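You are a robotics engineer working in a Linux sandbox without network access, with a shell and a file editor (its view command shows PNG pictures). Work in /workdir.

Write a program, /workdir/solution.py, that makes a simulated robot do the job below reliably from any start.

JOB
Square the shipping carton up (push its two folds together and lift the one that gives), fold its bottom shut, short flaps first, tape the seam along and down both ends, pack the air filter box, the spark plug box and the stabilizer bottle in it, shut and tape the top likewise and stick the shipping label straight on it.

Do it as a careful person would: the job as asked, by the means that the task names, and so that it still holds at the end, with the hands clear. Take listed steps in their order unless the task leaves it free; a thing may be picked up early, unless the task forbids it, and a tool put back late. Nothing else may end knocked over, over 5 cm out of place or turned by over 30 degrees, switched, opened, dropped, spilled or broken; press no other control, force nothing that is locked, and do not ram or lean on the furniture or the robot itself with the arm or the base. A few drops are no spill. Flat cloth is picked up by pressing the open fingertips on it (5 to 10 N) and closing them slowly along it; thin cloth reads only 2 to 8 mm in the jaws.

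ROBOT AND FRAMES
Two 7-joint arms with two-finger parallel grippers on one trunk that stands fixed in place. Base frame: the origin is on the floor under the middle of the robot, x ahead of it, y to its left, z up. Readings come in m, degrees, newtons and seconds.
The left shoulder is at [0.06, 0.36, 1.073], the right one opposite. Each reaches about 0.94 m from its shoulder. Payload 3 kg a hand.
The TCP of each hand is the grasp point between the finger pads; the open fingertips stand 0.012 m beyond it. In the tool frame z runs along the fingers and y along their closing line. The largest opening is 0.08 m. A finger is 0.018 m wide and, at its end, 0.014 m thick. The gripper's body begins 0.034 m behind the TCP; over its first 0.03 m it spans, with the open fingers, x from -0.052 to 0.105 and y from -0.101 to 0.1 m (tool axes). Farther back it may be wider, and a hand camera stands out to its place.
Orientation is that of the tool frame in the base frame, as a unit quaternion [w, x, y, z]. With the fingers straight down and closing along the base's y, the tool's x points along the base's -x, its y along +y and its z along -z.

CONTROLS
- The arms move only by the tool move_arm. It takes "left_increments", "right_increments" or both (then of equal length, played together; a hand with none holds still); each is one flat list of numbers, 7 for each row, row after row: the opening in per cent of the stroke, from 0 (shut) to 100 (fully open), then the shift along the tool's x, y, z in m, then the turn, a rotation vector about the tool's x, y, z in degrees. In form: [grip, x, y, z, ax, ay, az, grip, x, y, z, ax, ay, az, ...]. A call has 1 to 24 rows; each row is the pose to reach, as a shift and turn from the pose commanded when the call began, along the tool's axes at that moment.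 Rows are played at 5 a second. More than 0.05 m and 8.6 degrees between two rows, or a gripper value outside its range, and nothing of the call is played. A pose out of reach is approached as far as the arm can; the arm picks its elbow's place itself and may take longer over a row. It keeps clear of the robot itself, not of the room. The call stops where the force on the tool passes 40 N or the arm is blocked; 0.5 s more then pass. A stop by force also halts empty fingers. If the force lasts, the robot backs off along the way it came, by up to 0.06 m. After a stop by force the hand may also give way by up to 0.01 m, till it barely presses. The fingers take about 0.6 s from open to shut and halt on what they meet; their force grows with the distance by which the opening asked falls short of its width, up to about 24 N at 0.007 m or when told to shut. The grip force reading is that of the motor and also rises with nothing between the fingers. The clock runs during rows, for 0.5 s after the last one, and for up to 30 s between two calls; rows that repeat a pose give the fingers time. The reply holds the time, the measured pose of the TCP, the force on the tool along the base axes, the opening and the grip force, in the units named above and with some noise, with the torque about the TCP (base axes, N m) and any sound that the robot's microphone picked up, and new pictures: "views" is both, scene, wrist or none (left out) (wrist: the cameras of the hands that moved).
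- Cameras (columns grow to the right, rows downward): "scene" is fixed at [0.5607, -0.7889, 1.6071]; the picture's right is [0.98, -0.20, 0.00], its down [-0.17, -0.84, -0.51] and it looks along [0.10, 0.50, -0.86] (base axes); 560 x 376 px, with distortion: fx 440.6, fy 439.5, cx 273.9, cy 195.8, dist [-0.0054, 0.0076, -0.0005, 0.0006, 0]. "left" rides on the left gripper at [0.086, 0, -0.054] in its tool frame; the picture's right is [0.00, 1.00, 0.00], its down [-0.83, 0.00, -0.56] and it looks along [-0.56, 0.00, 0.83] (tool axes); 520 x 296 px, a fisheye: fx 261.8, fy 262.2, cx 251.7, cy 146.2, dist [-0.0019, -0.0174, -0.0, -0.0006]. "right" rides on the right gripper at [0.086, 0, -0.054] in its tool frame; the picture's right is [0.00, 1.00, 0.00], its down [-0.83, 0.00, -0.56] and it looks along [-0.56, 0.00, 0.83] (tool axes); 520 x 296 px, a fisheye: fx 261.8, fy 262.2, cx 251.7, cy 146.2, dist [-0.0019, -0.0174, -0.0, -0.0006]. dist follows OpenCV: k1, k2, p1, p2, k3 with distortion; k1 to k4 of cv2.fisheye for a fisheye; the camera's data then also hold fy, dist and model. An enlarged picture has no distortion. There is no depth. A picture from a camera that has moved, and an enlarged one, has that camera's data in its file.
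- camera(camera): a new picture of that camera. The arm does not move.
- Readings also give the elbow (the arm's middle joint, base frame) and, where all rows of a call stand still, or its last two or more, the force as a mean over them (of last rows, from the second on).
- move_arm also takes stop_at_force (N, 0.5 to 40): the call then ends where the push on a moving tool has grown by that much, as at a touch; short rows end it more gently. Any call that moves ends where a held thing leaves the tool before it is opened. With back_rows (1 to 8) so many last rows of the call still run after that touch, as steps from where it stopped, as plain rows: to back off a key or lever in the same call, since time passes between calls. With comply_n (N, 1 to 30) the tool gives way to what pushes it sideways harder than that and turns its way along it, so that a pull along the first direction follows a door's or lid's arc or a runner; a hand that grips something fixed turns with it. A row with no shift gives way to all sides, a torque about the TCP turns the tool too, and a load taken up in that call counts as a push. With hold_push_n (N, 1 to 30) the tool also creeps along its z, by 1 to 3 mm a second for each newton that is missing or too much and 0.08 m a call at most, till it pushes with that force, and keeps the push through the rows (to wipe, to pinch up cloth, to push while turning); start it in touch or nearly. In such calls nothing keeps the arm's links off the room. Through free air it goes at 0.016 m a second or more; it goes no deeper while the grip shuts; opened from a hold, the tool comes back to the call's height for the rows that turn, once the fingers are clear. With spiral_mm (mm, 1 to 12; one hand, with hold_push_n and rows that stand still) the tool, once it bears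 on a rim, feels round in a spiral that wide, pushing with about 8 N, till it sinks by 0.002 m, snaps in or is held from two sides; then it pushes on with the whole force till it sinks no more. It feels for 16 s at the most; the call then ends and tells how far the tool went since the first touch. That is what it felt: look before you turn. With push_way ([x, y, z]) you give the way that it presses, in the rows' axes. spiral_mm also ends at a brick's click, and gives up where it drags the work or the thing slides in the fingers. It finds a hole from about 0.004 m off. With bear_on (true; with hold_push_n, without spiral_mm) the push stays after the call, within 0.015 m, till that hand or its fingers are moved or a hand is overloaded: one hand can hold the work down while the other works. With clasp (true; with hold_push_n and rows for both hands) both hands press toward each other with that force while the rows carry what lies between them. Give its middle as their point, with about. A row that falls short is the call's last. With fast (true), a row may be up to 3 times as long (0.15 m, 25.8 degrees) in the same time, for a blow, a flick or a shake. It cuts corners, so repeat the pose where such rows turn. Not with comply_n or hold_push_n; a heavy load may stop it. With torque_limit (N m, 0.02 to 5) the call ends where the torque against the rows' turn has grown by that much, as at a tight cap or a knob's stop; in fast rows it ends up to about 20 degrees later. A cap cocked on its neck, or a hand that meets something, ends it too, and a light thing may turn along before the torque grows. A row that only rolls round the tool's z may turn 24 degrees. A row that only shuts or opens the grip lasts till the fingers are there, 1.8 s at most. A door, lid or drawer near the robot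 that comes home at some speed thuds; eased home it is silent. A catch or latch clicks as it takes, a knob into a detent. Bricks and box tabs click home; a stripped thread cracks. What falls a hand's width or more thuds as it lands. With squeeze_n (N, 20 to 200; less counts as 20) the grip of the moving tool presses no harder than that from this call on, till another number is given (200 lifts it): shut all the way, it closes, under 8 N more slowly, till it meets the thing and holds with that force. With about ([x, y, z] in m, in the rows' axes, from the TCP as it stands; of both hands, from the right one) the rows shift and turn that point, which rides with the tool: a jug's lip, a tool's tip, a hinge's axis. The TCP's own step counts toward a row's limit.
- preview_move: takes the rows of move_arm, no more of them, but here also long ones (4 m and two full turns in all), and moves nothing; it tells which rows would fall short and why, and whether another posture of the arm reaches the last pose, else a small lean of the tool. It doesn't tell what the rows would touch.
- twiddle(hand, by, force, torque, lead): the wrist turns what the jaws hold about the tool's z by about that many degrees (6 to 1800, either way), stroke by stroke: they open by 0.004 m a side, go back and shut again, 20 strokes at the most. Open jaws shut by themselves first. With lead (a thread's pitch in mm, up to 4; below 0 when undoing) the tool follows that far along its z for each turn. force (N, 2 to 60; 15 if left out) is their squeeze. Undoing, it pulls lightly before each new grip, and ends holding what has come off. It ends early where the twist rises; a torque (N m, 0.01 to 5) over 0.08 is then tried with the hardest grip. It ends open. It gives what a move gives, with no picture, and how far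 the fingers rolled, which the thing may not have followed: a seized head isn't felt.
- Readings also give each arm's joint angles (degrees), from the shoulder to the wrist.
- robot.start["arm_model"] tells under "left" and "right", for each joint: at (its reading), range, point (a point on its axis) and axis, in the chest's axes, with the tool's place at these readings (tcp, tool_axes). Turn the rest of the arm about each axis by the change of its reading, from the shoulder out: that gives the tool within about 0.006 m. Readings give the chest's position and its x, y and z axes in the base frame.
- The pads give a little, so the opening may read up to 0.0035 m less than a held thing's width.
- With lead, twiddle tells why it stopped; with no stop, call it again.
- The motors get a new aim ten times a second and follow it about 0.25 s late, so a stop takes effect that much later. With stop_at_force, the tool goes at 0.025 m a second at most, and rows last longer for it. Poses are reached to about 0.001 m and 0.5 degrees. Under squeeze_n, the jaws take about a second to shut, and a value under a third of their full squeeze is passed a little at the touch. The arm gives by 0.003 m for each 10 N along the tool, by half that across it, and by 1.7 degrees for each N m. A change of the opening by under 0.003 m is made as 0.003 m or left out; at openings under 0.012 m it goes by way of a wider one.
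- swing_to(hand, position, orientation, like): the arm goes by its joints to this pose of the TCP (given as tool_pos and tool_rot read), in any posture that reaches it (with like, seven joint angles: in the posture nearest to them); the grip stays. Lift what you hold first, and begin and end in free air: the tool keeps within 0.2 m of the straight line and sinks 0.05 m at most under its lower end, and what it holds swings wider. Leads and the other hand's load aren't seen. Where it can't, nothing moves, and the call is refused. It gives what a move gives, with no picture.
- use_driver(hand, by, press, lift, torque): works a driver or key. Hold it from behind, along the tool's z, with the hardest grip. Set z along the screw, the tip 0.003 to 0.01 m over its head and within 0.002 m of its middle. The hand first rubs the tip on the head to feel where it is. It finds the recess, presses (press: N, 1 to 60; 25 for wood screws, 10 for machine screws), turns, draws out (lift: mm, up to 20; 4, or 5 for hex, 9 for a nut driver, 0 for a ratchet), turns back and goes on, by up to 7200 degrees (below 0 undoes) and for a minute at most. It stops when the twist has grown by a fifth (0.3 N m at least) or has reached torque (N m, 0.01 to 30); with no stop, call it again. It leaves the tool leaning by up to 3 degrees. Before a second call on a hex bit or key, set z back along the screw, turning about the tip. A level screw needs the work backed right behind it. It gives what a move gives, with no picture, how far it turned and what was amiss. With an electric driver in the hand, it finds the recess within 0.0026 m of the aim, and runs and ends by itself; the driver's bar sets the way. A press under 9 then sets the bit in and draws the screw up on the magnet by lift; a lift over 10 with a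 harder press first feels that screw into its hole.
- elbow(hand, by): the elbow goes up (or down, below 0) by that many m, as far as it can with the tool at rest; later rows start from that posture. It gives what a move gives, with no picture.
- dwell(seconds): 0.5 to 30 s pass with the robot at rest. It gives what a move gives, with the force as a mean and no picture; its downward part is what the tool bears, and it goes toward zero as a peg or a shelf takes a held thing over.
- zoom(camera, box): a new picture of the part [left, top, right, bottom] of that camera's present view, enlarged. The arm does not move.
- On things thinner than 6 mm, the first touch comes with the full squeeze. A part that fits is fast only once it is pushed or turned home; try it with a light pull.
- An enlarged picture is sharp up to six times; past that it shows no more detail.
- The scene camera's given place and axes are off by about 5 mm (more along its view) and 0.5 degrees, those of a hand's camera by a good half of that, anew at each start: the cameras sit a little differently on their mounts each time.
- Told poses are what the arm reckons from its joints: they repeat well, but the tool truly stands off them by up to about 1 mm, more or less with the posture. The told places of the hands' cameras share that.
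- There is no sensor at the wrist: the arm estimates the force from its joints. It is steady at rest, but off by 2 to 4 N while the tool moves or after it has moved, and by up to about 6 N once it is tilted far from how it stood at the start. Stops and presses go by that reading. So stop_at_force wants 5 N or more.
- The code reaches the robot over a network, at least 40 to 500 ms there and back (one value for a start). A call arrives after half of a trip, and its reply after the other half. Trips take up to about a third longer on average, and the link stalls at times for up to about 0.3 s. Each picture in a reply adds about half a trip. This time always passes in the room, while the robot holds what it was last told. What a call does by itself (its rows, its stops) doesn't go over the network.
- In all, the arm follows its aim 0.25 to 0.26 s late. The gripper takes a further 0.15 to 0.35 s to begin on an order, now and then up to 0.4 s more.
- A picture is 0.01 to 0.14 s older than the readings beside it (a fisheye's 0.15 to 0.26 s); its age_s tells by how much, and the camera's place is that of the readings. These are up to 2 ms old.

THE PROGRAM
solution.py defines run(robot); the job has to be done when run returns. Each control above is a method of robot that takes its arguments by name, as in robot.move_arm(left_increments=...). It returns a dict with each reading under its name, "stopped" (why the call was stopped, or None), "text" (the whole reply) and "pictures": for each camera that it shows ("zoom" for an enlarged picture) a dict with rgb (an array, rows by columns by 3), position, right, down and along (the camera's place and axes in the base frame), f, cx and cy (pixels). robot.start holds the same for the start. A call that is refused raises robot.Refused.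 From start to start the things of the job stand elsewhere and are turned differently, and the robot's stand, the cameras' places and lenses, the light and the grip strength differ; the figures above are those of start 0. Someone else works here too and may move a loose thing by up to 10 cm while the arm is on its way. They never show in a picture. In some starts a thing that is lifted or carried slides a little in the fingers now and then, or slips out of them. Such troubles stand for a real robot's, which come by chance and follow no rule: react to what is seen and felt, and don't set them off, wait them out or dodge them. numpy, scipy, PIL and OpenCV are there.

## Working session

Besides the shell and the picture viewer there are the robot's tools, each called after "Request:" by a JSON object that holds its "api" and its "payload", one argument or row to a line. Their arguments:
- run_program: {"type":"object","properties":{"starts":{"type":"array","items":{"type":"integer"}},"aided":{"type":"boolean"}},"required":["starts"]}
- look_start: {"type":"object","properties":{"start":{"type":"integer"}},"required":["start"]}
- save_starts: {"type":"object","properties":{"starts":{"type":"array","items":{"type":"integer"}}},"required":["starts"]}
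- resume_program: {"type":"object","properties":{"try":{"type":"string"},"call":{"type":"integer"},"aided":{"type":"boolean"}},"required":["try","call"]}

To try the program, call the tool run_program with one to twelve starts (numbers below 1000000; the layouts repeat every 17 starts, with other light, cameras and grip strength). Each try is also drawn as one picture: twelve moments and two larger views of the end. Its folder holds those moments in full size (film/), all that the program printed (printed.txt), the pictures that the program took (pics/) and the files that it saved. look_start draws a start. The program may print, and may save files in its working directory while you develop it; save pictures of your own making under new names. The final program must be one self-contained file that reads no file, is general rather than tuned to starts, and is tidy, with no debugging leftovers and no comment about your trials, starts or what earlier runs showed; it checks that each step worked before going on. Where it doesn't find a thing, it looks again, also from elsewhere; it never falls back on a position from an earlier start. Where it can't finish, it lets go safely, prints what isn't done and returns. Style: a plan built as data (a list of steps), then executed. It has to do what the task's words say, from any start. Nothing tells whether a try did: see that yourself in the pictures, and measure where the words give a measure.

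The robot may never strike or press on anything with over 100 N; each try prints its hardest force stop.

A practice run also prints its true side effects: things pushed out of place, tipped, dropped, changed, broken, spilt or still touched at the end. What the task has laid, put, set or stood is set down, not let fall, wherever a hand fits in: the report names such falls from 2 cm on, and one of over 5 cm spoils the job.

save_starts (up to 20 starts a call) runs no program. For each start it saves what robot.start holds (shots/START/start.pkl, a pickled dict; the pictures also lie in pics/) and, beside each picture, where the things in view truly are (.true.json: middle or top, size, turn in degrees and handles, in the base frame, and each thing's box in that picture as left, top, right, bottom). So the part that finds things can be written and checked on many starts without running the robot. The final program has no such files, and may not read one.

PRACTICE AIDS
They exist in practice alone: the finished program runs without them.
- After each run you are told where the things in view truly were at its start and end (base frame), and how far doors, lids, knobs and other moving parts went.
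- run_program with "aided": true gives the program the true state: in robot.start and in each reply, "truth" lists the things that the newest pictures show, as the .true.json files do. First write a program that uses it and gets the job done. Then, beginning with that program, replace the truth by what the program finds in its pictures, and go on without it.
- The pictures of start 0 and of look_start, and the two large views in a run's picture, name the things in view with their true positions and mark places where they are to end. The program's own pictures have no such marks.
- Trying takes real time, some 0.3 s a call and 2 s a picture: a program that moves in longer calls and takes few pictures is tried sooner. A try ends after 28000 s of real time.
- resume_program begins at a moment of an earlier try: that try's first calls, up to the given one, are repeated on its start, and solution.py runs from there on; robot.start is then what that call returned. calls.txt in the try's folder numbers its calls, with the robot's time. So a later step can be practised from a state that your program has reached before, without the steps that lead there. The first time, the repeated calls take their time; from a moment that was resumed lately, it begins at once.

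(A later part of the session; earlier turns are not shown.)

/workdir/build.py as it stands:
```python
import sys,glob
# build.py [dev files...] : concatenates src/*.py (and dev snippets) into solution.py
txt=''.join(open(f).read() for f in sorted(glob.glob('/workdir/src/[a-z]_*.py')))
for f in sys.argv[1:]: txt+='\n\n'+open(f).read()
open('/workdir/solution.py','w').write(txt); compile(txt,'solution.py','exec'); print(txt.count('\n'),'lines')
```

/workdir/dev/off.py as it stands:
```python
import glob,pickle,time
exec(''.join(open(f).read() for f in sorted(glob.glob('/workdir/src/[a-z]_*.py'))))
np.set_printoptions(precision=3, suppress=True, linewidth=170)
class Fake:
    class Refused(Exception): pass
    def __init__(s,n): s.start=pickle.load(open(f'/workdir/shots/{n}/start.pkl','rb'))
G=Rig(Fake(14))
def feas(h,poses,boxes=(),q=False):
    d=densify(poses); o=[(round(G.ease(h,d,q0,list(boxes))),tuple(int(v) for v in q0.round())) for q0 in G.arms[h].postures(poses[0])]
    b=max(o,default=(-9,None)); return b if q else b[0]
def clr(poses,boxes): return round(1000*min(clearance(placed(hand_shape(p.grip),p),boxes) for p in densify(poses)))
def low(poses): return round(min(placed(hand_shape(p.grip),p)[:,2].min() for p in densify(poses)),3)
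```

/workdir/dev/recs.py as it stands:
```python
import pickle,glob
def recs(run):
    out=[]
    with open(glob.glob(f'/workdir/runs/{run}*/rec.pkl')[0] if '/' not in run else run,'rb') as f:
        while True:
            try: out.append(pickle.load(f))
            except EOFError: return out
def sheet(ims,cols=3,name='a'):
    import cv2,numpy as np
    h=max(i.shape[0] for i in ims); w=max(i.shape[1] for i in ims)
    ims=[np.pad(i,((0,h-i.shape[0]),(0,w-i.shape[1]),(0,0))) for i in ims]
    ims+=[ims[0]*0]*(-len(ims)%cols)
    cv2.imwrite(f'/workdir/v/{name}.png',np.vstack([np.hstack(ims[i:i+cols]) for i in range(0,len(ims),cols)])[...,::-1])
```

```bash
cd /workdir && sed -n 330,620p src/k_job.py
```

```text
        """Carry the carton, or work on it where it stands."""
        bench = self.bench
        if not step.done(bench.carton, self.outcome(step, bench.carton)):
            self.get_ready(step)
            carton, to = bench.carton, self.outcome(step, bench.carton)
            strokes = step.strokes(carton, to)
            self.make_room(sweep(strokes, carton, to), 0.006)
            self.guesses = to, carton
            self.perform(strokes)
            bench.look(to, carton)
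            require(step.done(bench.carton, to), f"could not {step.goal}")

    # ---- taping

    def feel(self, pose, way, force, by_ear=False):
        """Move the right hand on from a pose in small steps till it pushes so hard, or the tape is heard to take.

        Gives how far it went and how hard it pushes.
        """
        rig, gone = self.rig, 0.0
        rig.move(right=pose, step=0.006, hold=3)
        idle = rig.force("right")
        while (push := (idle - rig.force("right")) @ way) < force and not (by_ear and "rip" in rig.heard):
            require(gone < 0.033, "the tape gun does not meet the carton")
            gone += 0.003 if push < 1.5 else 0.0015
            rig.move(right=shifted(pose, gone * way), hold=3)
        return gone, push

    def run_tape(self, carton):
        """With the gun in the right hand: up the far wall, along the seam, down the near wall, and cut.

        True if the tape was heard to run on both walls and not to break before the cut.
        """
        rig, grasp = self.rig, GUN_GRASP

        def gun(along, height, tilt):
            return compose(rolling(carton, along, height, tilt), grasp)

        self.perform(straddling(carton))
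        carton = self.bench.carton = carton.folded(LONG, 90)
        rig.travel("right", gun(-0.14, 0.03, -10), self.bench.obstacles(), path_of("right", taping(carton, carton)))
        grasp = seen_gun_grasp(self.bench.view("left"), rig.pose("right"))
        rig.move(right=[gun(-0.14, 0.03, -10), gun(-0.14, -0.042, -10)], turn=4)
        rig.listen()
        wall = -0.127 + self.feel(gun(-0.131, -0.042, -10), -carton.a, 7, by_ear=True)[0]
        rig.move(right=[gun(wall, -0.042, -10), gun(wall, -0.022, -10)], step=0.004)
        sounds = [rig.listen()]
        rig.move(right=[gun(wall, 0.004, -10), gun(wall + 0.004, 0.015, -10)], step=0.004, hold=0)
        gone, push = self.feel(gun(-0.098, 0.016, -10), -Z, 8)
        grasp = shifted(grasp, (gone - 0.00036 * push - 0.006) * X)
        rig.move(right=compose(pressing(carton, 0, -10, 11), grasp), step=0.005)
        over, straddle = holding_down(carton, -0.02), rig.told["left"]
        rig.move(left=[shifted(straddle, 0.03 * Z), gripping(shifted(straddle, 0.04 * Z + 0.07 * carton.n), 100),
                       shifted(over, 0.04 * Z + 0.06 * carton.n), over])
        rig.move(left=holding_down(carton, 0.014), step=0.005)
        rig.move(right=[compose(pressing(carton, *at), grasp) for at in ((0.06, -10, 11), (0.1, -15, 10), (0.107, -15, 8))]
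                 + [gun(0.118, 0.01, -25), gun(0.129, 0.006, -45), gun(0.131, -0.014, -60)], step=0.006, turn=3)
        wall = 0.133 - self.feel(gun(0.133, -0.028, -60), carton.a, 5.5)[0]
        sounds.append(rig.listen())
        rig.move(right=gun(wall, -0.046, -60), step=0.004)
        sounds.append(rig.listen())
        for tilt in (-48, -42, -38, -34):
            rig.move(right=gun(wall, -0.046, tilt), step=0.004, turn=3, hold=2)
            if "snap" in rig.listen():
                break
        rig.move(right=[gun(0.15, -0.032, -45), gun(0.15, 0.05, -45)])
        rig.move(left=[over, shifted(over, 0.06 * Z + 0.06 * carton.n)])
        return all("rip" in sound and "snap" not in sound for sound in sounds)

    def take_gun(self, pose, *how):
        self.take("right", GUN, Grasp(relative(self.bench.things[GUN].pose, pose), HANDLE), *how)

    def slide_gun(self, gun, to):
        """Whether the gun could be slid to a place, or a part of the way, by the end of its handle."""
        shift, turn = (to.c - gun.c)[:2], bearing((to.M @ gun.M.T)[:, 0])
        for stage in (gun.moved(*on * shift, turning * turn) for on, turning in ((1, 1), (1, 0.5), (1, 0), (0, 0.5))):
            if not is_at(stage, gun, 2) and self.can_slide(gun, stage) and (way := self.free_way(GUN, (
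                    [by_the_tail(pose, lean, side) for pose in densify([gun.pose, stage.pose])]
                    for side, lean in TAIL_GRASPS), ["right"])):
                self.take_gun(way[1][0], 0, FIRM, way[1])
                self.rig.move(right=[gripping(pose, 0) for pose in way[1]], step=0.01, turn=4)
                self.put("right", way[1][-1], 0)
                return True
        return False

    def topple_gun(self, gun):
        """Whether the gun could be pushed over, if there is room so that its right side comes up."""
        for way in unit(at_height(gun.M[:, 2], 0)) * [[-1], [1]]:
            to = gun.moved(*0.09 * way[:2], 0)
            if self.can_slide(gun, to) and (push := self.free_way(GUN, (
                    toppling(gun, way, lean, heading(turn)) for lean in (15, -15, 35) for turn in range(0, 360, 45)))):
                self.shove(push, gun, to)
                return True
        return False

    def flip_gun(self, gun):
        """Whether the gun could be lifted by the end of its handle, so that it hangs, and laid down on its other side."""
        bench, rig = self.bench, self.rig
        places = [Thing(GUN, [x, y, self.gun_place.c[2]], level(yaw))
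                  for yaw in (0, 45, -45, 90, -90, 135, -135) for x in (0.68, 0.75) for y in (-0.62, -0.7, -0.54)]
        for side, lean in TAIL_GRASPS:
            pose = by_the_tail(gun.pose, lean, side)
            to = self.free_way(GUN, [[shifted(pose, 0.31 * Z), pose]], ["right"]) and next(
                (to for to in places if clearance(to.rim(), bench.obstacles(GUN)) > 0.04
                 and self.free_way(GUN, [laying_gun(to.pose, -side)], ["right"])), None)
            if to:
                self.take_gun(pose, 0.31, GENTLE)
                rig.load["right"], path = HANGING_GUN, laying_gun(to.pose, -side)
                bench.go("right", path[0], path)
                self.held["right"] = to, Grasp(relative(to.pose, path[-1]), HANDLE)
                rig.move(right=path, step=0.012, turn=3)
                self.put("right", gripping(path[-1], 70), 0)
                bench.review()
                return True
        return False

    def bring_gun(self, to):
        """See to it that the gun lies at a place, wherever and however it may have fallen."""
        for _ in range(8):
            gun = self.bench.things[GUN]
            if is_at(gun, to, 2):
                return
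            up = gun.M[2, 2]
            if not (self.slide_gun(gun, to) if up > 0.5 else self.flip_gun(gun) if up < -0.5 else self.topple_gun(gun)):
                self.drag(GUN, self.gun_place.c)
        raise Trouble("the tape gun is not in its place")

    def put_gun_back(self, _):
        self.bring_gun(self.gun_home)

    def tape(self, step):
        bench = self.bench
        if self.unbroken is None:
            self.get_ready(step)
            self.take_gun(compose(bench.things[GUN].pose, gripping(GUN_GRASP, 70)), 0.06, FIRM)
            self.guesses = bench.carton.folded(range(4), 90), bench.carton
            self.unbroken = self.run_tape(bench.carton)
            self.put("right", shifted(compose(self.gun_place.pose, gripping(GUN_GRASP, 70)), 0.001 * Z), 0.04)
        views = bench.look(bench.carton.folded(range(4), 90))
        taped, unbroken, self.unbroken, self.passes = is_taped(views, bench.carton), self.unbroken, None, self.passes + 1
        if not taped:
            bench.carton = bench.carton.folded(LONG, 45)
        require(taped and (unbroken or self.passes > 2), "the tape does not run from wall to wall")
        bench.carton, self.passes = step.after(bench.carton), 0

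    # ---- the label

    def peel_label(self, step):
        """Pinch the label's free end with the left hand and draw it off the feeder."""
        rig, bench = self.rig, self.bench
        bench.unwatched.discard(FEEDER)
        bench.seek(FEEDER)
        self.get_ready(step)
        near, pinch, shut, *away = peeling(bench.things[FEEDER])
        self.make_room(np.vstack([rig.outline("left", pose) for pose in (near, pinch)]), 0.006)
        bench.go("left", near, [pinch])
        require(not rig.move(left=pinch, step=0.005, stop_at_force=9), "the hand met something at the feeder")
        rig.move(left=shut, hold=5, squeeze_n=FIRM)
        bench.unwatched.add(FEEDER)
        rig.move(left=away, step=0.007)

    def lay_label(self, step):
        rig, bench = self.rig, self.bench
        if FEEDER in bench.unwatched and rig.load["left"] is NOTHING and self.laid_label():
            return
        if rig.load["left"] is NOTHING:
            self.peel_label(step)
            rig.load["left"] = HANGING_LABEL
        carton = bench.carton
        path = laying(carton)
        bench.go("left", path[0], path)
        rig.move(left=path, step=0.005, turn=3, hold=4)
        rig.load["left"] = NOTHING
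        loose = gripping(shifted(path[-1], 0.003 * blend(Z, carton.a, 46)), 10)
        rig.move(left=loose, hold=5)
        rig.move(left=shifted(loose, -0.04 * blend(carton.a, -Z, 20)), step=0.005)
        require(self.laid_label(), "the label is not on the carton")

    def laid_label(self):
        """The label on the carton's top, if it is seen there."""
        views = self.bench.look(self.bench.carton)
        carton = self.bench.carton
        places = [label_place(carton) + along * carton.a - across * carton.n for along in (0, -0.05, 0.05) for across in (0, 0.05)]
        likeness, self.label = find(LABEL, views, places, carton.c[2] + OUTER[2])
        return likeness > LIKELY

    def press_label(self, _):
        """Press the label down bit by bit with both fingertips, and see that it lies straight."""
        rig, label = self.rig, self.label
        R = level(wrap(bearing(label.M[:, 0]), 180)) @ DOWN
        press = [Pose(label.c + along * R[:, 0] + (FINGERTIP[2] + up) * Z, R, 40)
                 for along in 0.017 * np.array([0, 1, 2, 3, -1, -2, -3]) for up in (0.007, -0.004, -0.004, -0.004, 0.007)]
        self.bench.go("right", shifted(press[0], 0.01 * Z), press)
        rig.move(right=press, step=0.006)
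        require(self.laid_label() and abs(wrap(bearing(self.label.M[:, 0]) - self.bench.carton.yaw, 180)) < 8,
                "the label does not lie straight")

    def withdraw(self, _):
        for hand in HANDS:
            self.bench.park(hand)

    def back_off(self, hand):
        """Whether an empty hand could let go and draw back."""
        rig, pose = self.rig, self.rig.told[hand]
        with contextlib.suppress(Trouble):
            if hand not in self.held and pose.p[2] < TABLE + 0.29:
                pose = gripping(pose, max(pose.grip, grip_for(rig.gap(hand) + 0.02)))
                rig.move(**{hand: pose}, hold=4)
                rig.move(**{hand: [backed(pose, 0.04), shifted(backed(pose, 0.04), 0.04 * Z)]}, step=0.01)
            return True
        return False

    def recover(self):
        """Get the hands clear after trouble, and look at the table again."""
        rig, bench = self.rig, self.bench
        if rig.load["left"] is HANGING_LABEL and rig.gap("left") > 0.0001:
            rig.settle("left")
            return
        for hand in HANDS:
            rig.settle(hand)
            if hand in self.held and (rig.load[hand] is NOTHING or rig.gap(hand) < self.held[hand][1].width - 0.008):
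                self.drop_from_mind(hand)
            if hand not in self.held:
                rig.load[hand] = NOTHING
        for hand in [hand for hand in HANDS if not self.back_off(hand)]:
            self.back_off(hand)
        for hand, (thing, grasp) in list(self.held.items()):
            rig.move(**{hand: shifted(rig.told[hand], 0.08 * Z)}, step=0.01)
            self.put(hand, shifted(compose(thing.pose, grasp.pose), 0.001 * Z))
        for hand in HANDS:
            rig.unwind(hand)
        if bench.carton:
            bench.review()
            bench.look(bench.carton, *self.guesses)


# ---------------------------------------------------------------- the plan

# For the steps with the carton: their strokes, the carton after them, the test that they are done,
# and the strokes of an earlier step whose work has to hold.
Step = namedtuple("Step", "goal action strokes after done needs subject", defaults=[None] * 5)
LYING, ACROSS, ALONG, TOPPLED = frame(-Y, Z), level(-90), level(0), frame(-Z, -Y)


def is_at(carton, to, slack=1):
    return np.linalg.norm(carton.c - to.c) < 0.012 * slack and angle_between(carton.M, to.M) < 4 * slack


def carry(goal, stance, needs=None):
    return Step(goal, Packer.handle, carrying, lambda carton: carton.posed(carton.c, stance), is_at, needs)


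def fold(goal, strokes, which, angle, least, most, needs=None):
    return Step(goal, Packer.handle, strokes, lambda carton: carton.folded(which, angle),
                lambda carton, _: all(least <= carton.flaps[k] <= most for k in which), needs)


def closing(end):
    return [fold(f"fold the short {end} flaps in", creasing_short, SHORT, 88, 83, 110),
            carry(f"turn the carton to fold the long {end} flaps", ALONG),
            fold(f"fold the long {end} flaps over them", creasing_long, LONG, 45, 30, 100),
            Step(f"tape the {end} seam", Packer.tape, taping,
                 lambda carton: carton.folded(range(4), 90).reversed() if end == "bottom" else carton.folded(range(4), 90))]


PLAN = [
    Step("look the table over", Packer.survey),
    Step("clear a place to work", Packer.arrange),
    carry("lay the flat carton straight", LYING),
    Step("square the carton up", Packer.handle, squaring, squared,
         lambda carton, _: abs(carton.skew - 90) < 5 or carton.u[2] > 0.9),
    carry("stand it bottom up", ACROSS, squaring),
    *closing("bottom"),
    carry("tip it on one end", TOPPLED),
    carry("stand it on its bottom", ACROSS),
    fold("spread the short top flaps", spreading_short, SHORT, -43, -90, -25),
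    carry("turn the carton for packing", ALONG),
    fold("spread the long top flaps", spreading_long, LONG, -47, -90, -36),
    *(Step(f"pack the {name}", Packer.pack, packing, lambda carton: carton, subject=name) for name in GOODS),
    fold("raise the long top flaps", raising_long, LONG, -15, -28, 8),
    carry("turn the carton to fold the short top flaps", ACROSS),
    *closing("top"),
    Step("lay the label on the top", Packer.lay_label, labelling, lambda carton: carton),
    Step("press the label down", Packer.press_label),
    Step("put the tape gun back", Packer.put_gun_back),
    Step("take the hands away", Packer.withdraw)]
ATTEMPTS = 5


def run(robot):
    Packer(robot).work(PLAN)
```

```bash
cd /workdir && ls runs | tail -30 && cat mk.py && cat dev/shim.py | head -150 && cat dev/tr.sh
```

```text
080_start0
081_start0
082_start1
082_start11
082_start2
082_start3
082_start5
082_start6
082_start7
082_start8
083_start0
084_start10
084_start12
084_start13
084_start14
084_start15
084_start16
084_start5
084_start8
085_start16
086_start16
087_start16
088_start0
088_start11
088_start15
088_start21
088_start24
088_start29
088_start33
088_start9
# mk.py [from RUN STEP] [to STEP] [extra.py ...] : dev build
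import sys,glob,pickle,base64,zlib,subprocess
a=sys.argv[1:]; o=''
if a[:1]==['from']:
    d=glob.glob(f'/workdir/runs/{a[1]}*')[0]; raw=open(f'{d}/state{int(a[2]):02d}.pkl','rb').read()
    o+=f"STATE={base64.b64encode(zlib.compress(raw))!r}\n"; print('try',d.split('/')[-1],'call',pickle.loads(raw)['n']); a=a[3:]
if a[:1]==['to']: o+=f'STOP_AT={a[1]}\n'; a=a[2:]
open('/tmp/_st.py','w').write(o); subprocess.run(['python3','build.py','dev/shim.py','/tmp/_st.py',*a])
import pickle as _pk, base64 as _b64, time as _time
np.set_printoptions(precision=4, suppress=True, linewidth=200)
TRUTH={}; FRESH={}; S=dict(n=0,rig=None,pic=None)
def log(*a):
    with open('log.txt','a') as f: print(f"[{S['n']} {S['rig'].reading['clock']:.0f}s]" if S['rig'] else '',*a,file=f)
def record(tag,**kw):
    with open('rec.pkl','ab') as f: f.write(_pk.dumps(dict(tag=tag,n=S['n'],**kw)))
def mm(v): return np.round(np.asarray(v,float)*1000,1)
def cst(k): return dict(c=k.c,M=k.M,flaps=k.flaps,far_flaps=k.far_flaps,skew=k.skew) if k else None
def tst(d): return {n:(t.c,t.M) for n,t in d.items()}
def _take(r):
    t=r.get('truth')
    if t:
        if isinstance(t,dict): t=t.get('things',[])
        FRESH.clear(); FRESH.update({x['name'].replace('shipping carton ',''):x for x in t}); TRUTH.update(FRESH)
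def wrap_method(cls,name):
    old=getattr(cls,name)
    def deco(f): setattr(cls,name,lambda self,*a,**k: f(old,self,*a,**k))
    return deco
@wrap_method(Rig,'call')
def _(old,self,control,**a):
    S['rig']=self; r=old(self,control,**a); S['n']+=1; _take(r)
    for l in r['text'].splitlines():
        if l.startswith('heard'): log('   **',l)
    if r.get('stopped'): log('   STOP',r['stopped'],[self.force(h).round() for h in HANDS])
    if control=='swing_to': log('   swing',a['hand'],np.round(a['like']),'->',self.joints(a['hand']).round())
    if control=='camera': S['pic']=r['pictures'][a['camera']]
    with open('trace.txt','a') as f:
        print(S['n'],f"{self.reading['clock']:.1f}",control[:4],*(f"| {h[0]} {self.pose(h).p.round(4)} F{self.force(h).round().astype(int)} g{self.gap(h)*1000:.1f}/{self.reading[h+'_grasp_force']:.0f} q{self.joints(h).round().astype(int)}" for h in HANDS),file=f)
    return r
def show(g,tag=''):
    log(tag,*(f" | {h[0]} e{np.round((g.pose(h).p-g.told[h].p)*1000)} {g.miss(h)[1]:.1f} F{g.force(h).round(0)} g{g.gap(h)*1000:.1f} q{g.joints(h).round().astype(int)}" for h in HANDS))
@wrap_method(Bench,'view')
def _(old,self,hand,*a,**k):
    v=old(self,hand,*a,**k); g=self.rig
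    record('pic',hand=hand,pic={k:(np.asarray(x) if k=='rgb' else x) for k,x in S['pic'].items()},told={h:(*g.pose(h)[:2],g.told[h].grip) for h in HANDS},gap=g.gap(hand),truth=[dict(t) for t in FRESH.values()],
           mount=self.mounts[hand].copy(),carton=cst(self.carton),things=tst(self.things))
    return v
def carton_error(k):
    W=np.array([s.c for s in k.solids()[:4]]); T=[np.array(FRESH[n]['centre']) for n in ('shipping carton','back wall','left wall','right wall') if n in FRESH]
    o=f"c{k.c.round(4)} a{k.a.round(2)} yaw{k.yaw:.1f} u{k.u.round(1)} skew{k.skew:.0f} fl{k.flaps.round()}"
    if T:
        E=np.array([W[np.linalg.norm(W-t,axis=1).argmin()]-t for t in T]); o+=f" ERR{mm(E.mean(0))} max{mm(np.linalg.norm(E,axis=1).max())}"
        if 'shipping carton' in FRESH: o+=f" tyaw{FRESH['shipping carton']['yaw']} tilt{FRESH['shipping carton']['tilt']}"
    return o+' '+' '.join(f"{''.join(w[0] for w in n.split())}={t['now']:.0f}" for n,t in sorted(FRESH.items()) if 'now' in t)
def thing_error(t):
    n={GUN:'red tape gun',FEEDER:'shipping label'}.get(t.name,t.name); x=FRESH.get(n)
    return f"{t.name} c{t.c.round(4)} yaw{bearing(t.M[:,0]):.0f}"+(f" ERR{mm(t.c-x['centre'])} tyaw{x['yaw']} tilt{x['tilt']}" if x and 'centre' in x else '')
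_fc=fitted_carton
def fitted_carton(views,carton,*a,**k):
    r=_fc(views,carton,*a,**k); S.setdefault('sh',[]).append(round(float(r[0]),2)); return r
@wrap_method(Bench,'look')
def _(old,self,*g,**k):
    record('look',guesses=[cst(x) for x in g]); S['sh']=[]
    try: return old(self,*g,**k)
    finally: log('   look',S['sh'][:1],max(S['sh'],default=0),len(S['sh']),carton_error(self.carton))
@wrap_method(Bench,'seek')
def _(old,self,name,*a,**k):
    n=S['n']; old(self,name,*a,**k)
    if S['n']>n or name in self.doubted: log('   sought','PACKED'*(name in self.packed),thing_error(self.things.get(name) or self.packed[name]))
@wrap_method(Bench,'survey')
def _(old,self):
    old(self); FRESH.update(TRUTH); log('   flat',carton_error(self.carton),'front',round(self.front,3),'wall',round(self.walls[0].c[1]+.105,3)); [log('     ',thing_error(t)) for t in self.things.values()]; log('   mounts',self.mounts)
@wrap_method(Bench,'confirm')
def _(old,self,name,views,*a,**k):
    before=self.things[name].c; r=old(self,name,views,*a,**k); t=self.things[name]
    log('   confirm',r,f"{t.likeness([v.behind(self.obstacles(name)) for v in views]):.2f} moved{mm(t.c-before)}",thing_error(t)); return r
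@wrap_method(Packer,'take')
def _(old,self,hand,name,*a,**k):
    log('   take',hand,name); old(self,hand,name,*a,**k); log('   taken gap',mm(self.rig.gap(hand)),self.rig.reading[hand+'_grasp_force'])
@wrap_method(Packer,'recover')
def _(old,self,*a): log('   recover'); old(self,*a)
_Trouble_init=Trouble.__init__
def _ti(self,*a): _Trouble_init(self,*a); log('   TROUBLE',*a)
Trouble.__init__=_ti
@wrap_method(Packer,'accomplish')
def _(old,self,step):
    i=PLAN.index(step); b=self.bench; S['rig']=self.rig
    log(f'== {i} {step.goal}  cpu{_time.process_time():.0f}')
    st=dict(n=S['n'],i=i,mounts=b.mounts,carton=cst(b.carton),front=b.front,walls=[tuple(w) for w in b.walls],things=tst(b.things),packed=tst(b.packed),told={h:tuple(p) for h,p in self.rig.told.items()},
        places={PLAN.index(s):cst(k) for s,k in self.places.items()},sweeps={PLAN.index(s):None if p is None else np.float32(p) for s,p in self.sweeps.items()},flat=cst(self.flat),fixed=self.fixed,open=cst(self.open_carton),
        guns=tst(dict(h=self.gun_home,p=self.gun_place)) if self.gun_home else None)
    _pk.dump(st,open(f'state{i:02d}.pkl','wb'))
    if i>=STOP_AT: raise SystemExit
    return old(self,step)
STATE=None; STOP_AT=99
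def restored(robot):
    P=Packer(robot); S['rig']=P.rig; _take(robot.start)
    if not STATE: return P,0
    import zlib; st=_pk.loads(zlib.decompress(_b64.b64decode(STATE))); b=P.bench; S['n']=st['n']; K=lambda d: Carton(**d) if d else None
    for h in HANDS: b.mounts[h][:]=st['mounts'][h]; P.rig.told[h]=Pose(*st['told'][h])
    b.carton,b.front,P.open_carton=K(st['carton']),st['front'],K(st['open'])
    b.walls=[Box(*w) for w in st['walls']] if 'walls' in st else [block([0.6,-0.908-0.105,1.0],UPRIGHT,1.0,0.1,1.0)]
    b.things={n:Thing(n,*v) for n,v in st['things'].items()}; b.packed={n:Thing(n,*v) for n,v in st['packed'].items()}
    P.places={PLAN[i]:K(d) for i,d in st['places'].items()}; P.sweeps={PLAN[i]:None if p is None else np.float64(p) for i,p in st['sweeps'].items()}
    P.flat=K(st.get('flat',st['carton'])); P.fixed=st['fixed'][:16] if np.ndim(st['fixed']) else np.inf
    P.gun_home,P.gun_place=[Thing(GUN,*st['guns'][k]) for k in 'hp'] if st.get('guns') else [b.things[GUN]]*2
    return P,st['i']
def run(robot):
    P,i=restored(robot)
    try: P.work(PLAN[i:])
    except SystemExit: pass

@wrap_method(Packer,'feel')
def _(old,self,*a,**k):
    r=old(self,*a,**k); log('   feel',mm(r[0]),round(r[1],1),'gap',mm(self.rig.gap('right'))); return r

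_sg=seen_gun_grasp
def seen_gun_grasp(v,p):
    r=_sg(v,p); g=compose(p,inverse(r)); t=FRESH.get('red tape gun')
    log('   gun slide',mm(r.p-GUN_GRASP.p),'turn',np.degrees(to_vector(r.R@GUN_GRASP.R.T)).round(1),t and (mm(g.p-t['centre']),t['tilt'])); return r

def print(*a,_p=print,**k):
    import sys as _s,traceback as _tb
    e=_s.exc_info()[1]
    if e is not None and not isinstance(e,Trouble) and str(a[0]).startswith('Trouble'): _p('BUG',_tb.format_exc()[-900:])
    _p(*a,**k)
#!/bin/bash
# tr.sh RUN : only the unusual lines
for d in /workdir/runs/$1*; do echo "#### $(basename $d) $(tail -1 $d/trace.txt | cut -d' ' -f1,2)"; awk '/== /{s=$0; next} /TROUBLE|STOP|heard|swing|feel|gun slide|False|taken|PACKED|label/{if(s){print s; s=""} print}' $d/log.txt | grep -v "heard: rip\(, rip\)*$\|^\S* \S*       " | sed -E 's/  +/ /g; s/\(the readings are from after the stop\)//; s/; the commanded pose[^[]*/ /; s/stopped in row//; s/the force on the tool//; s/ cpu[0-9]+//' | cut -c1-${2:-170}; done
```

```bash
cd /workdir && cat dev/planlib.py; cat dev/rv.py | head -70; cat build.py
```

```text
exec(open('/workdir/dev/per.py').read())
L=pickle.load(open('/workdir/dev/layouts.pkl','rb'))
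def fake_packer(n):
    P=Packer(Fake(14)); b=P.bench; b.front=L[n]['front']; b.things={k:Thing(k,*v) for k,v in L[n].items() if k in KINDS}; b.carton=lying(*L[n]['flat'],2)
    P.log=[]; P.flat=b.carton; P.bring_gun=lambda to:None; P.get_ready=lambda s:None
    def take(hand,name,grasp,*a): t=b.things.pop(name); P.held[hand]=t,grasp; P.log.append(f'{hand[0]}:{name[:3]}({t.c[0]*100:.0f},{t.c[1]*100:.0f}){"P"*bool(grasp.packs)}')
    def put(hand,pose,*a): P.rig.told[hand]=pose; n=P.held[hand][0].name; P.drop_from_mind(hand); c=b.things[n].c; P.log[-1]+=f'>({c[0]*100:.0f},{c[1]*100:.0f})'
    P.take,P.put=take,put; b.seek=b.review=lambda *a:None; b.view=lambda *a:None
    return P
def state_packer(run,step):
    st=pickle.load(open(glob.glob(f'/workdir/runs/{run}*')[0]+f'/state{step:02d}.pkl','rb')); P=fake_packer(14); b=P.bench; K=lambda d: Carton(**d) if d else None
    b.carton,b.front,P.open_carton,P.flat,P.fixed=K(st['carton']),st['front'],K(st['open']),K(st['flat']),st['fixed'][:16]
    b.things={n:Thing(n,*v) for n,v in st['things'].items()}
    P.places={PLAN[i]:K(d) for i,d in st['places'].items()}; P.sweeps={PLAN[i]:None if p is None else np.float64(p) for i,p in st['sweeps'].items()}
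    return P
exec(open('/workdir/dev/per.py').read())
def rviews(run):
    out=[]
    for r in recs(run):
        if r['tag']=='pic':
            p,R,g=r['told'][r['hand']]; o=Pose(*r['told'][OTHER[r['hand']]]); G.told[OTHER[r['hand']]]=o
            v=View(r['pic'],Pose(p,R,grip_for(r['gap'])),r['mount'],G.other_hand(r['hand'])); v.hand=r['hand']; v.n=r['n']; v.T=tr(r['truth']); v.r=r
            v.K=Carton(**r['carton']) if r['carton'] else None; v.things={k:Thing(k,*x) for k,x in r['things'].items()}; out.append(v)
    return out
def rv(run,*ns):
    V={v.n:v for v in rviews(run)}; return [V[n] for n in ns]
if __name__=='__main__' and len(sys.argv)>1 and sys.argv[0].endswith('rv.py'):
    R=[r for r in recs(sys.argv[1]) if r['tag']=='pic']
    if len(sys.argv)==2: print([(r['n'],r['hand'][0]) for r in R])
    else:
        k=float(sys.argv[2]); ims=[cv2.resize(np.asarray(r['pic']['rgb'],np.uint8),None,fx=k,fy=k,interpolation=cv2.INTER_CUBIC) for r in R if str(r['n']) in sys.argv[3:]]
        sheet(ims,min(len(ims),max(1,int(1600/(520*k)))))
import sys,glob
# build.py [dev files...] : concatenates src/*.py (and dev snippets) into solution.py
txt=''.join(open(f).read() for f in sorted(glob.glob('/workdir/src/[a-z]_*.py')))
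for f in sys.argv[1:]: txt+='\n\n'+open(f).read()
open('/workdir/solution.py','w').write(txt); compile(txt,'solution.py','exec'); print(txt.count('\n'),'lines')
```

```bash
cd /workdir && awk '/== 23/{f=1} f' runs/088_start33/log.txt | cut -c1-220 | head -30; n=$(grep "== 23" runs/088_start33/log.txt | sed -E 's/\[([0-9]+) .*/\1/'); awk -v n=$n '$1>n && $1<n+26' runs/088_start33/trace.txt | cut -d'|' -f1,2
```

```text
[453 1086s] == 23 lay the label on the top  cpu88
[457 1092s]    sought  label feeder c[0.85   0.0252 0.815 ] yaw-0 ERR[-0.   0.2  0. ] tyaw-90.0 tilt0
[462 1108s]    TROUBLE swing_to was refused: it found no way there; nothing moved
[462 1108s]    TROUBLE swing_to was refused: it found no way there; nothing moved
[462 1108s]    TROUBLE the left arm cannot change its posture
[462 1108s]    recover
[463 1110s]    TROUBLE swing_to was refused: it found no way there; nothing moved
[463 1110s]    TROUBLE swing_to was refused: it found no way there; nothing moved
[463 1110s]    TROUBLE the left arm cannot change its posture
[463 1110s]    recover
[464 1111s]    TROUBLE swing_to was refused: it found no way there; nothing moved
[464 1111s]    TROUBLE swing_to was refused: it found no way there; nothing moved
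[464 1111s]    TROUBLE the left arm cannot change its posture
[464 1111s]    recover
[465 1113s]    TROUBLE swing_to was refused: it found no way there; nothing moved
[465 1113s]    TROUBLE swing_to was refused: it found no way there; nothing moved
[465 1113s]    TROUBLE the left arm cannot change its posture
[465 1113s]    recover
[466 1115s]    TROUBLE swing_to was refused: it found no way there; nothing moved
[466 1115s]    TROUBLE swing_to was refused: it found no way there; nothing moved
[466 1115s]    TROUBLE the left arm cannot change its posture
[466 1115s]    recover
454 1088.9 move | l [0.7635 0.1205 1.0284] F[-1 -1  1] g79.6/0 q[ -2  41  31  70 -20  72 -20] 
455 1088.9 came | l [0.7635 0.1205 1.0284] F[-1 -1  1] g79.6/0 q[ -2  41  31  70 -20  72 -20] 
456 1091.9 move | l [0.721  0.0196 1.0292] F[-2 -1  1] g79.6/0 q[ 12  40  23  70 -16  72  37] 
457 1091.9 came | l [0.721  0.0196 1.0292] F[-2 -1  1] g79.6/0 q[ 12  40  23  70 -16  72  37] 
458 1096.5 move | l [0.7514 0.0252 0.8239] F[ 0 -2  0] g32.0/0 q[ 67  70 -44  96  31 -16 120] 
459 1099.3 move | l [0.8013 0.0251 0.8239] F[-1 -3  0] g32.0/0 q[ 61  77 -43  80  46 -10 104] 
460 1101.0 move | l [0.8034 0.0252 0.8319] F[ 2 -2  2] g0.3/33 q[ 61  77 -43  79  53  -9  98] 
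461 1106.0 move | l [0.701  0.0256 0.9234] F[ 0 -2  0] g0.3/33 q[ 74  53 -42 108  55 -17  89] 
462 1108.0 move | l [0.6564 0.049  1.1004] F[ 0 -3  1] g0.3/33 q[105  44 -77 121  55   2  87] 
463 1109.7 move | l [0.6128 0.0719 1.0999] F[ 1 -2  1] g0.3/33 q[115  40 -82 130  56  -2  84] 
464 1111.3 move | l [0.5679 0.0951 1.0998] F[-1 -3 -1] g0.3/33 q[127  38 -90 140  59  -5  82] 
465 1113.0 move | l [0.5233 0.1173 1.1005] F[-1 -3 -1] g0.3/33 q[140  39 -99 148  62  -6  80] 
466 1114.6 move | l [0.4796 0.1416 1.1006] F[-1 -3  0] g0.3/33 q[ 153   43 -108  156   65   -4   79] 
```

```bash
cd /workdir && for r in runs/088_start* runs/084_start*; do n=$(grep "== 23" $r/log.txt | sed -E 's/\[([0-9]+) .*/\1/'); [ -z "$n" ] && continue; echo $r; awk -v n=$n '$1>n && $1<n+60' $r/trace.txt | cut -d'|' -f1,2 | grep -m1 -B2 -A2 -E " g[01]\.[0-9]/" ; done
```

```text
runs/088_start11
450 1091.3 move | l [0.763  0.0622 0.8243] F[ 0 -2  1] g31.8/0 q[  16   53   18   86  -99   55 -144] 
451 1094.1 move | l [0.8065 0.0853 0.8239] F[-1 -1  1] g31.8/0 q[  14   58   18   78  -99   52 -149] 
452 1095.8 move | l [0.809  0.0868 0.8335] F[0 1 5] g0.4/35 q[  13   57   18   78  -99   52 -149] 
453 1100.8 move | l [0.7184 0.0394 0.9242] F[ 0 -1  0] g0.4/35 q[  15   39   24   97  -92   59 -148] 
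454 1103.7 move | l [ 0.6802 -0.1424  0.9445] F[1 0 1] g0.4/35 q[  20   45   28   88 -105   42 -160] 
runs/088_start15
419 1024.2 move | l [ 0.6914 -0.0891  0.8241] F[-1 -1  1] g31.6/0 q[  48   52  -12   86  -90   32 -142] 
420 1027.0 move | l [ 0.7405 -0.0837  0.8239] F[-1 -2  0] g31.6/0 q[  44   58  -11   76  -86   30 -149] 
421 1028.7 move | l [ 0.7435 -0.0836  0.8323] F[ 2 -1  6] g0.3/36 q[  44   58  -11   76  -86   30 -150] 
422 1033.7 move | l [ 0.6414 -0.0945  0.9233] F[0 0 0] g0.3/36 q[  53   36  -12   99  -86   35 -147] 
423 1036.2 move | l [ 0.6173 -0.2737  0.9431] F[-1 -2  1] g0.3/36 q[  56   53   -2   68  -72   45 -167] 
runs/088_start21
446 1092.8 move | l [ 0.7367 -0.0308  0.8232] F[-1  5  0] g31.6/0 q[  19   54   11   79 -153   13 -124] 
447 1095.6 move | l [ 0.7824 -0.0511  0.8234] F[ 0  5 -1] g31.6/0 q[  24   65    2   59 -137    3 -134] 
448 1097.4 move | l [ 0.7837 -0.0526  0.8315] F[3 2 4] g0.4/39 q[  25   64    2   59 -136    3 -135] 
449 1102.4 move | l [ 0.6911 -0.0107  0.9235] F[-2  4 -1] g0.4/39 q[  20   35    9   96 -150   11 -122] 
450 1105.1 move | l [ 0.6327 -0.217   0.9435] F[0 3 0] g0.4/39 q[  48   47    5   78  -80   48 -160] 
runs/088_start24
460 1185.8 move | l [ 0.7759 -0.0042  0.8243] F[-1  2  2] g31.8/0 q[ 62  73 -40  86  35 -14 111] 
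461 1188.7 move | l [ 0.8257 -0.0083  0.8237] F[ 0 -2  3] g31.8/0 q[ 59  83 -46  67  50  -4 102] 
462 1190.6 move | l [ 0.8287 -0.0086  0.8326] F[ 5 -1  6] g0.3/28 q[ 59  82 -46  67  50  -4 102] 
463 1195.7 move | l [ 0.7266 -0.0006  0.924 ] F[0 0 3] g0.3/27 q[ 70  55 -39 101  51 -15  88] 
464 1200.2 move | l [ 0.6958 -0.0743  0.9844] F[-1  0  4] g0.3/27 q[ 86  55 -60 104   0   0  25] 
runs/088_start29
462 1274.7 move | l [0.7304 0.0414 0.8239] F[-1  0  0] g31.6/0 q[  47   50  -26   91 -119   15 -117] 
463 1277.8 move | l [0.7803 0.0418 0.8237] F[-2  0  0] g31.6/0 q[  42   57  -26   80 -110   10 -127] 
464 1279.8 move | l [0.7821 0.0423 0.8326] F[0 1 3] g0.3/33 q[  42   56  -26   80 -109   10 -128] 
465 1285.1 move | l [0.6801 0.0412 0.9239] F[-1  1 -2] g0.3/32 q[  54   32  -30  107 -113   16 -128] 
466 1288.1 move | l [ 0.6434 -0.1861  0.9443] F[-2 -1  0] g0.3/33 q[  60   44  -16   85  -72   33 -160] 
runs/088_start33
458 1096.5 move | l [0.7514 0.0252 0.8239] F[ 0 -2  0] g32.0/0 q[ 67  70 -44  96  31 -16 120] 
459 1099.3 move | l [0.8013 0.0251 0.8239] F[-1 -3  0] g32.0/0 q[ 61  77 -43  80  46 -10 104] 
460 1101.0 move | l [0.8034 0.0252 0.8319] F[ 2 -2  2] g0.3/33 q[ 61  77 -43  79  53  -9  98] 
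461 1106.0 move | l [0.701  0.0256 0.9234] F[ 0 -2  0] g0.3/33 q[ 74  53 -42 108  55 -17  89] 
462 1108.0 move | l [0.6564 0.049  1.1004] F[ 0 -3  1] g0.3/33 q[105  44 -77 121  55   2  87] 
runs/088_start9
473 1169.5 move | l [0.6909 0.0039 0.8245] F[-1  6  3] g32.0/0 q[  24   44   12  100 -113   41 -135] 
474 1172.3 move | l [0.7399 0.01   0.8236] F[-1  6  2] g32.0/0 q[  22   50   10   90 -111   38 -140] 
475 1173.6 move | l [0.7403 0.0095 0.8347] F[0 5 3] g0.3/22 q[  22   48   10   91 -111   38 -141] 
476 1175.6 move | l [0.7403 0.0094 0.8339] F[-2  6  2] g20.4/0 q[  22   49   10   90 -111   38 -141] 
477 1178.0 move | l [0.7067 0.0054 0.8953] F[0 6 2] g20.4/0 q[  23   38   11  100 -107   38 -143] 
runs/084_start10
417 1034.0 move | l [ 0.7504 -0.0236  0.825 ] F[0 0 1] g32.3/0 q[  44   55  -20   82 -101   18 -136] 
418 1036.8 move | l [ 0.8005 -0.0229  0.8249] F[0 0 0] g32.3/0 q[  38   62  -17   69  -91   16 -149] 
419 1038.1 move | l [ 0.8026 -0.0233  0.8317] F[1 1 2] g0.3/40 q[  38   62  -17   69  -92   16 -149] 
420 1040.1 move | l [ 0.8027 -0.0235  0.8309] F[2 0 0] g20.3/0 q[  38   62  -17   69  -92   16 -149] 
421 1042.5 move | l [ 0.7685 -0.0233  0.8915] F[2 0 0] g20.3/0 q[  43   50  -19   82  -94   17 -147] 
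runs/084_start12
467 1138.1 move | l [0.7299 0.0395 0.8239] F[ 2 -3 -1] g31.7/0 q[  47   50  -26   92 -117   15 -118] 
468 1140.9 move | l [0.7795 0.0404 0.8234] F[ 0 -1 -2] g31.7/0 q[  42   57  -26   80 -108   11 -128] 
469 1142.2 move | l [0.7828 0.0395 0.8321] F[ 1 -2  2] g0.2/38 q[  43   56  -26   80 -110   11 -127] 
470 1144.3 move | l [0.7825 0.0398 0.8311] F[ 0 -1 -2] g20.4/0 q[  42   56  -26   80 -110   11 -127] 
471 1146.7 move | l [0.7482 0.0402 0.8917] F[ 1 -1 -2] g20.4/0 q[  48   45  -29   92 -110   11 -128] 
runs/084_start13
447 1154.2 move | l [0.8119 0.1212 0.8235] F[ 1 -1 -1] g32.4/0 q[ -18   69   42   73 -155    6 -160] 
448 1157.1 move | l [0.8565 0.099  0.8227] F[-1 -2 -1] g32.4/0 q[  -4   76   26   52 -129   -4 -174] 
449 1159.4 move | l [0.8593 0.0983 0.8324] F[-5 -2 12] g0.4/28 q[  -4   76   28   51 -130   -5 -174] 
450 1164.5 move | l [0.7676 0.1427 0.9233] F[ 1 -2 -2] g0.4/28 q[ -26   50   45   92 -150    6 -157] 
451 1167.9 move | l [ 0.6454 -0.1826  0.9443] F[ 0 -1 -1] g0.4/28 q[  15   52   46   86 -110   59 -161] 
runs/084_start14
436 1066.9 move | l [0.7687 0.064  0.8238] F[1 2 0] g31.6/0 q[  -7   57   33   86 -151   20 -144] 
437 1069.7 move | l [0.816  0.0484 0.8235] F[1 1 0] g31.6/0 q[   0   65   28   70 -140   13 -153] 
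438 1072.0 move | l [0.8183 0.0478 0.8321] F[ 2  2 11] g0.4/32 q[  -1   64   29   70 -142   14 -152] 
439 1077.0 move | l [0.7212 0.0804 0.9234] F[1 1 0] g0.3/32 q[ -10   38   34  102 -146   17 -140] 
440 1079.9 move | l [ 0.6452 -0.187   0.9449] F[2 2 0] g0.3/32 q[  22   49   36   85 -104   54 -159] 
runs/084_start15
runs/084_start5
425 1181.5 move | l [ 0.6563 -0.0282  0.8232] F[2 0 0] g32.5/0 q[  44   46   -3   96  -84   49 -137] 
426 1184.6 move | l [ 0.7017 -0.0075  0.8239] F[ 1 -1  0] g32.5/0 q[  40   49   -4   91  -85   46 -140] 
427 1187.1 move | l [ 0.7036 -0.0075  0.8311] F[ 3  1 11] g0.3/39 q[  41   48   -4   91  -85   47 -140] 
428 1192.3 move | l [ 0.6103 -0.0495  0.9239] F[ 3  0 -2] g0.3/39 q[  46   32    0  105  -79   55 -143] 
429 1195.1 move | l [ 0.6338 -0.2135  0.9445] F[ 2  0 -1] g0.3/38 q[  48   47    4   78  -80   48 -160] 
runs/084_start8
427 1047.9 move | l [0.8024 0.0354 0.8239] F[ 2  0 -1] g31.9/0 q[  28   57   -6   76 -105   22 -144] 
428 1050.6 move | l [0.8522 0.0388 0.8235] F[0 1 0] g31.9/0 q[  23   66   -3   62  -95   20 -158] 
429 1052.8 move | l [0.8542 0.0389 0.8314] F[3 2 9] g0.6/23 q[  24   65   -3   62  -96   20 -157] 
430 1057.8 move | l [0.7523 0.0319 0.9235] F[ 1  2 -1] g0.3/24 q[  31   38   -6   94 -102   24 -147] 
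431 1060.3 move | l [ 0.6665 -0.1395  0.9438] F[ 2 -1 -1] g0.3/23 q[  41   39    2   90  -92   32 -156] 
```

```bash
cd /workdir && awk '/== 16/{f=1} f' runs/088_start0/log.txt | cut -c1-260 | head -24; cat dev/per.py | head -60
```

```text
[287 742s] == 16 pack the stabilizer bottle  cpu92
[287 742s]    take right stabilizer bottle
[289 747s]    confirm True 1.06 moved[-0.7 -1.4  0. ] stabilizer bottle c[0.6839 0.0955 0.7795] yaw-14 ERR[-0.1 -0.5  0.5] tyaw-14.0 tilt0
[293 755s]    STOP stopped in row 5 (right hand): the held thing left the tool; the commanded pose is now the measured one [array([1., 0., 1.]), array([-2.,  1.,  0.])]
[293 755s]    TROUBLE the right arm stopped short (stopped in row 5 (right hand): the held thing left the tool; the commanded pose is now the measured one)
[293 755s]    recover
[301 772s]    sought  stabilizer bottle c[0.6823 0.0935 0.7795] yaw-14 ERR[-0.7  0.5  0.5] tyaw-10.0 tilt0
[305 779s]    look [0.65] 0.65 1 c[ 0.6594 -0.2766  0.7922] a[0.99 0.17 0.  ] yaw9.9 u[0. 0. 1.] skew90 fl[-46. -44. -48. -46.] ERR[-0.3  1.3  0.2] max2.0 tyaw10.0 tilt90 bbf=90 btf=-47 bw=90 fbf=90 ftf=-47 lbf=90 ltf=-45 lw=90 rtf=-45
[305 779s]    take right stabilizer bottle
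[308 790s]    confirm True 1.03 moved[ 0.2 -1.3  0. ] stabilizer bottle c[0.6825 0.0922 0.7795] yaw-14 ERR[-0.5 -0.8  0.5] tyaw-10.0 tilt0
[312 798s]    taken gap 25.0 18.9
[318 811s]    sought PACKED stabilizer bottle c[ 0.6725 -0.2784  0.7861] yaw4 ERR[-0.5  0.6  3.1] tyaw-91.0 tilt0
[318 811s] == 17 raise the long top flaps  cpu95
[330 841s]    look [0.61] 0.61 1 c[ 0.6586 -0.275   0.7922] a[0.99 0.17 0.  ] yaw9.7 u[0. 0. 1.] skew90 fl[-45. -44. -20. 103.] ERR[-0.7  2.   0.2] max2.7 tyaw10.0 tilt90 bbf=90 btf=-19 bw=90 fbf=90 ftf=-18 lbf=90 ltf=-45 lw=90 rtf=-45
[330 841s]    TROUBLE could not raise the long top flaps
[330 841s]    recover
[334 846s]    look [0.62] 0.62 1 c[ 0.6586 -0.2755  0.7922] a[0.99 0.17 0.  ] yaw9.8 u[0. 0. 1.] skew90 fl[-45. -45. -20. 103.] ERR[-0.7  1.5  0.2] max2.2 tyaw10.0 tilt90 bbf=90 btf=-19 bw=90 fbf=90 ftf=-18 lbf=90 ltf=-45 lw=90 rtf=-45
[335 850s]    TROUBLE there is no room for the left hand at [ 0.58 -0.32  0.82]
[335 850s]    recover
[341 859s]    look [0.63] 0.63 1 c[ 0.6588 -0.2753  0.7922] a[0.99 0.17 0.  ] yaw9.8 u[0. 0. 1.] skew91 fl[-45. -45. -20. 103.] ERR[-0.5  1.6  0.2] max2.3 tyaw10.0 tilt90 bbf=90 btf=-19 bw=90 fbf=90 ftf=-18 lbf=90 ltf=-45 lw=90 rtf=-45
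[342 864s]    TROUBLE there is no room for the left hand at [ 0.58 -0.32  0.82]
[342 864s]    recover
[348 873s]    look [0.61] 0.61 1 c[ 0.6588 -0.2751  0.7922] a[0.99 0.17 0.  ] yaw9.7 u[0. 0. 1.] skew91 fl[-45. -44. -20. 103.] ERR[-0.5  2.   0.2] max2.5 tyaw10.0 tilt90 bbf=90 btf=-19 bw=90 fbf=90 ftf=-18 lbf=90 ltf=-45 lw=90 rtf=-45
[349 877s]    TROUBLE there is no room for the left hand at [ 0.58 -0.32  0.82]
import sys; sys.path.insert(0,'/workdir/dev')
exec(open('/workdir/dev/off.py').read())
from recs import recs,sheet
def tr(t):
    if not t: return {}
    return {x['name'].replace('shipping carton ',''):x for x in (t['things'] if isinstance(t,dict) else t)}
def survey_views(run):
    M={h:np.zeros(6) for h in HANDS}; V=[]; T={}
    for r in recs(run):
        if r['tag']=='pic':
            p,R,g=r['told'][r['hand']]; v=View(r['pic'],Pose(p,R,grip_for(r['gap'])),M[r['hand']]); v.hand=r['hand']; V.append(v); T.update(tr(r['truth']))
    return V,M,T
def draw(v,solids,k=1,mask=False,spacing=0.004):
    im=np.clip(v.rgb*(210/np.percentile(v.rgb,97)),0,255).astype(np.uint8)
    if mask: im[~v.usable]//=2
    if k!=1: im=cv2.resize(im,None,fx=k,fy=k,interpolation=cv2.INTER_CUBIC)
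    if solids:
        P=v.outline(solids,spacing)[2]
        for u,w in (v.project(P)+.5)*k-.5: cv2.circle(im,(int(round(u)),int(round(w))),0 if k<2 else 1,(0,255,255),-1)
    return im
def calibrated(run):
    V,M,T=survey_views(run); t=T['shipping carton']; K=lying(np.array(t['centre'])+0.075*heading(t['yaw']),t['yaw'],2)
    def model(q):
        M['left'][:]=q[3:9]; M['right'][:]=q[9:]; return K.moved(*q[:3]).solids()
    q=fit(V,model,[0]*15,[.02,.02,5]+([.003]*3+[.0055]*3)*2,reaches=(9,7,5,3,2,2),noise=4); model(q)
    return V,T,K.moved(*q[:3])
```

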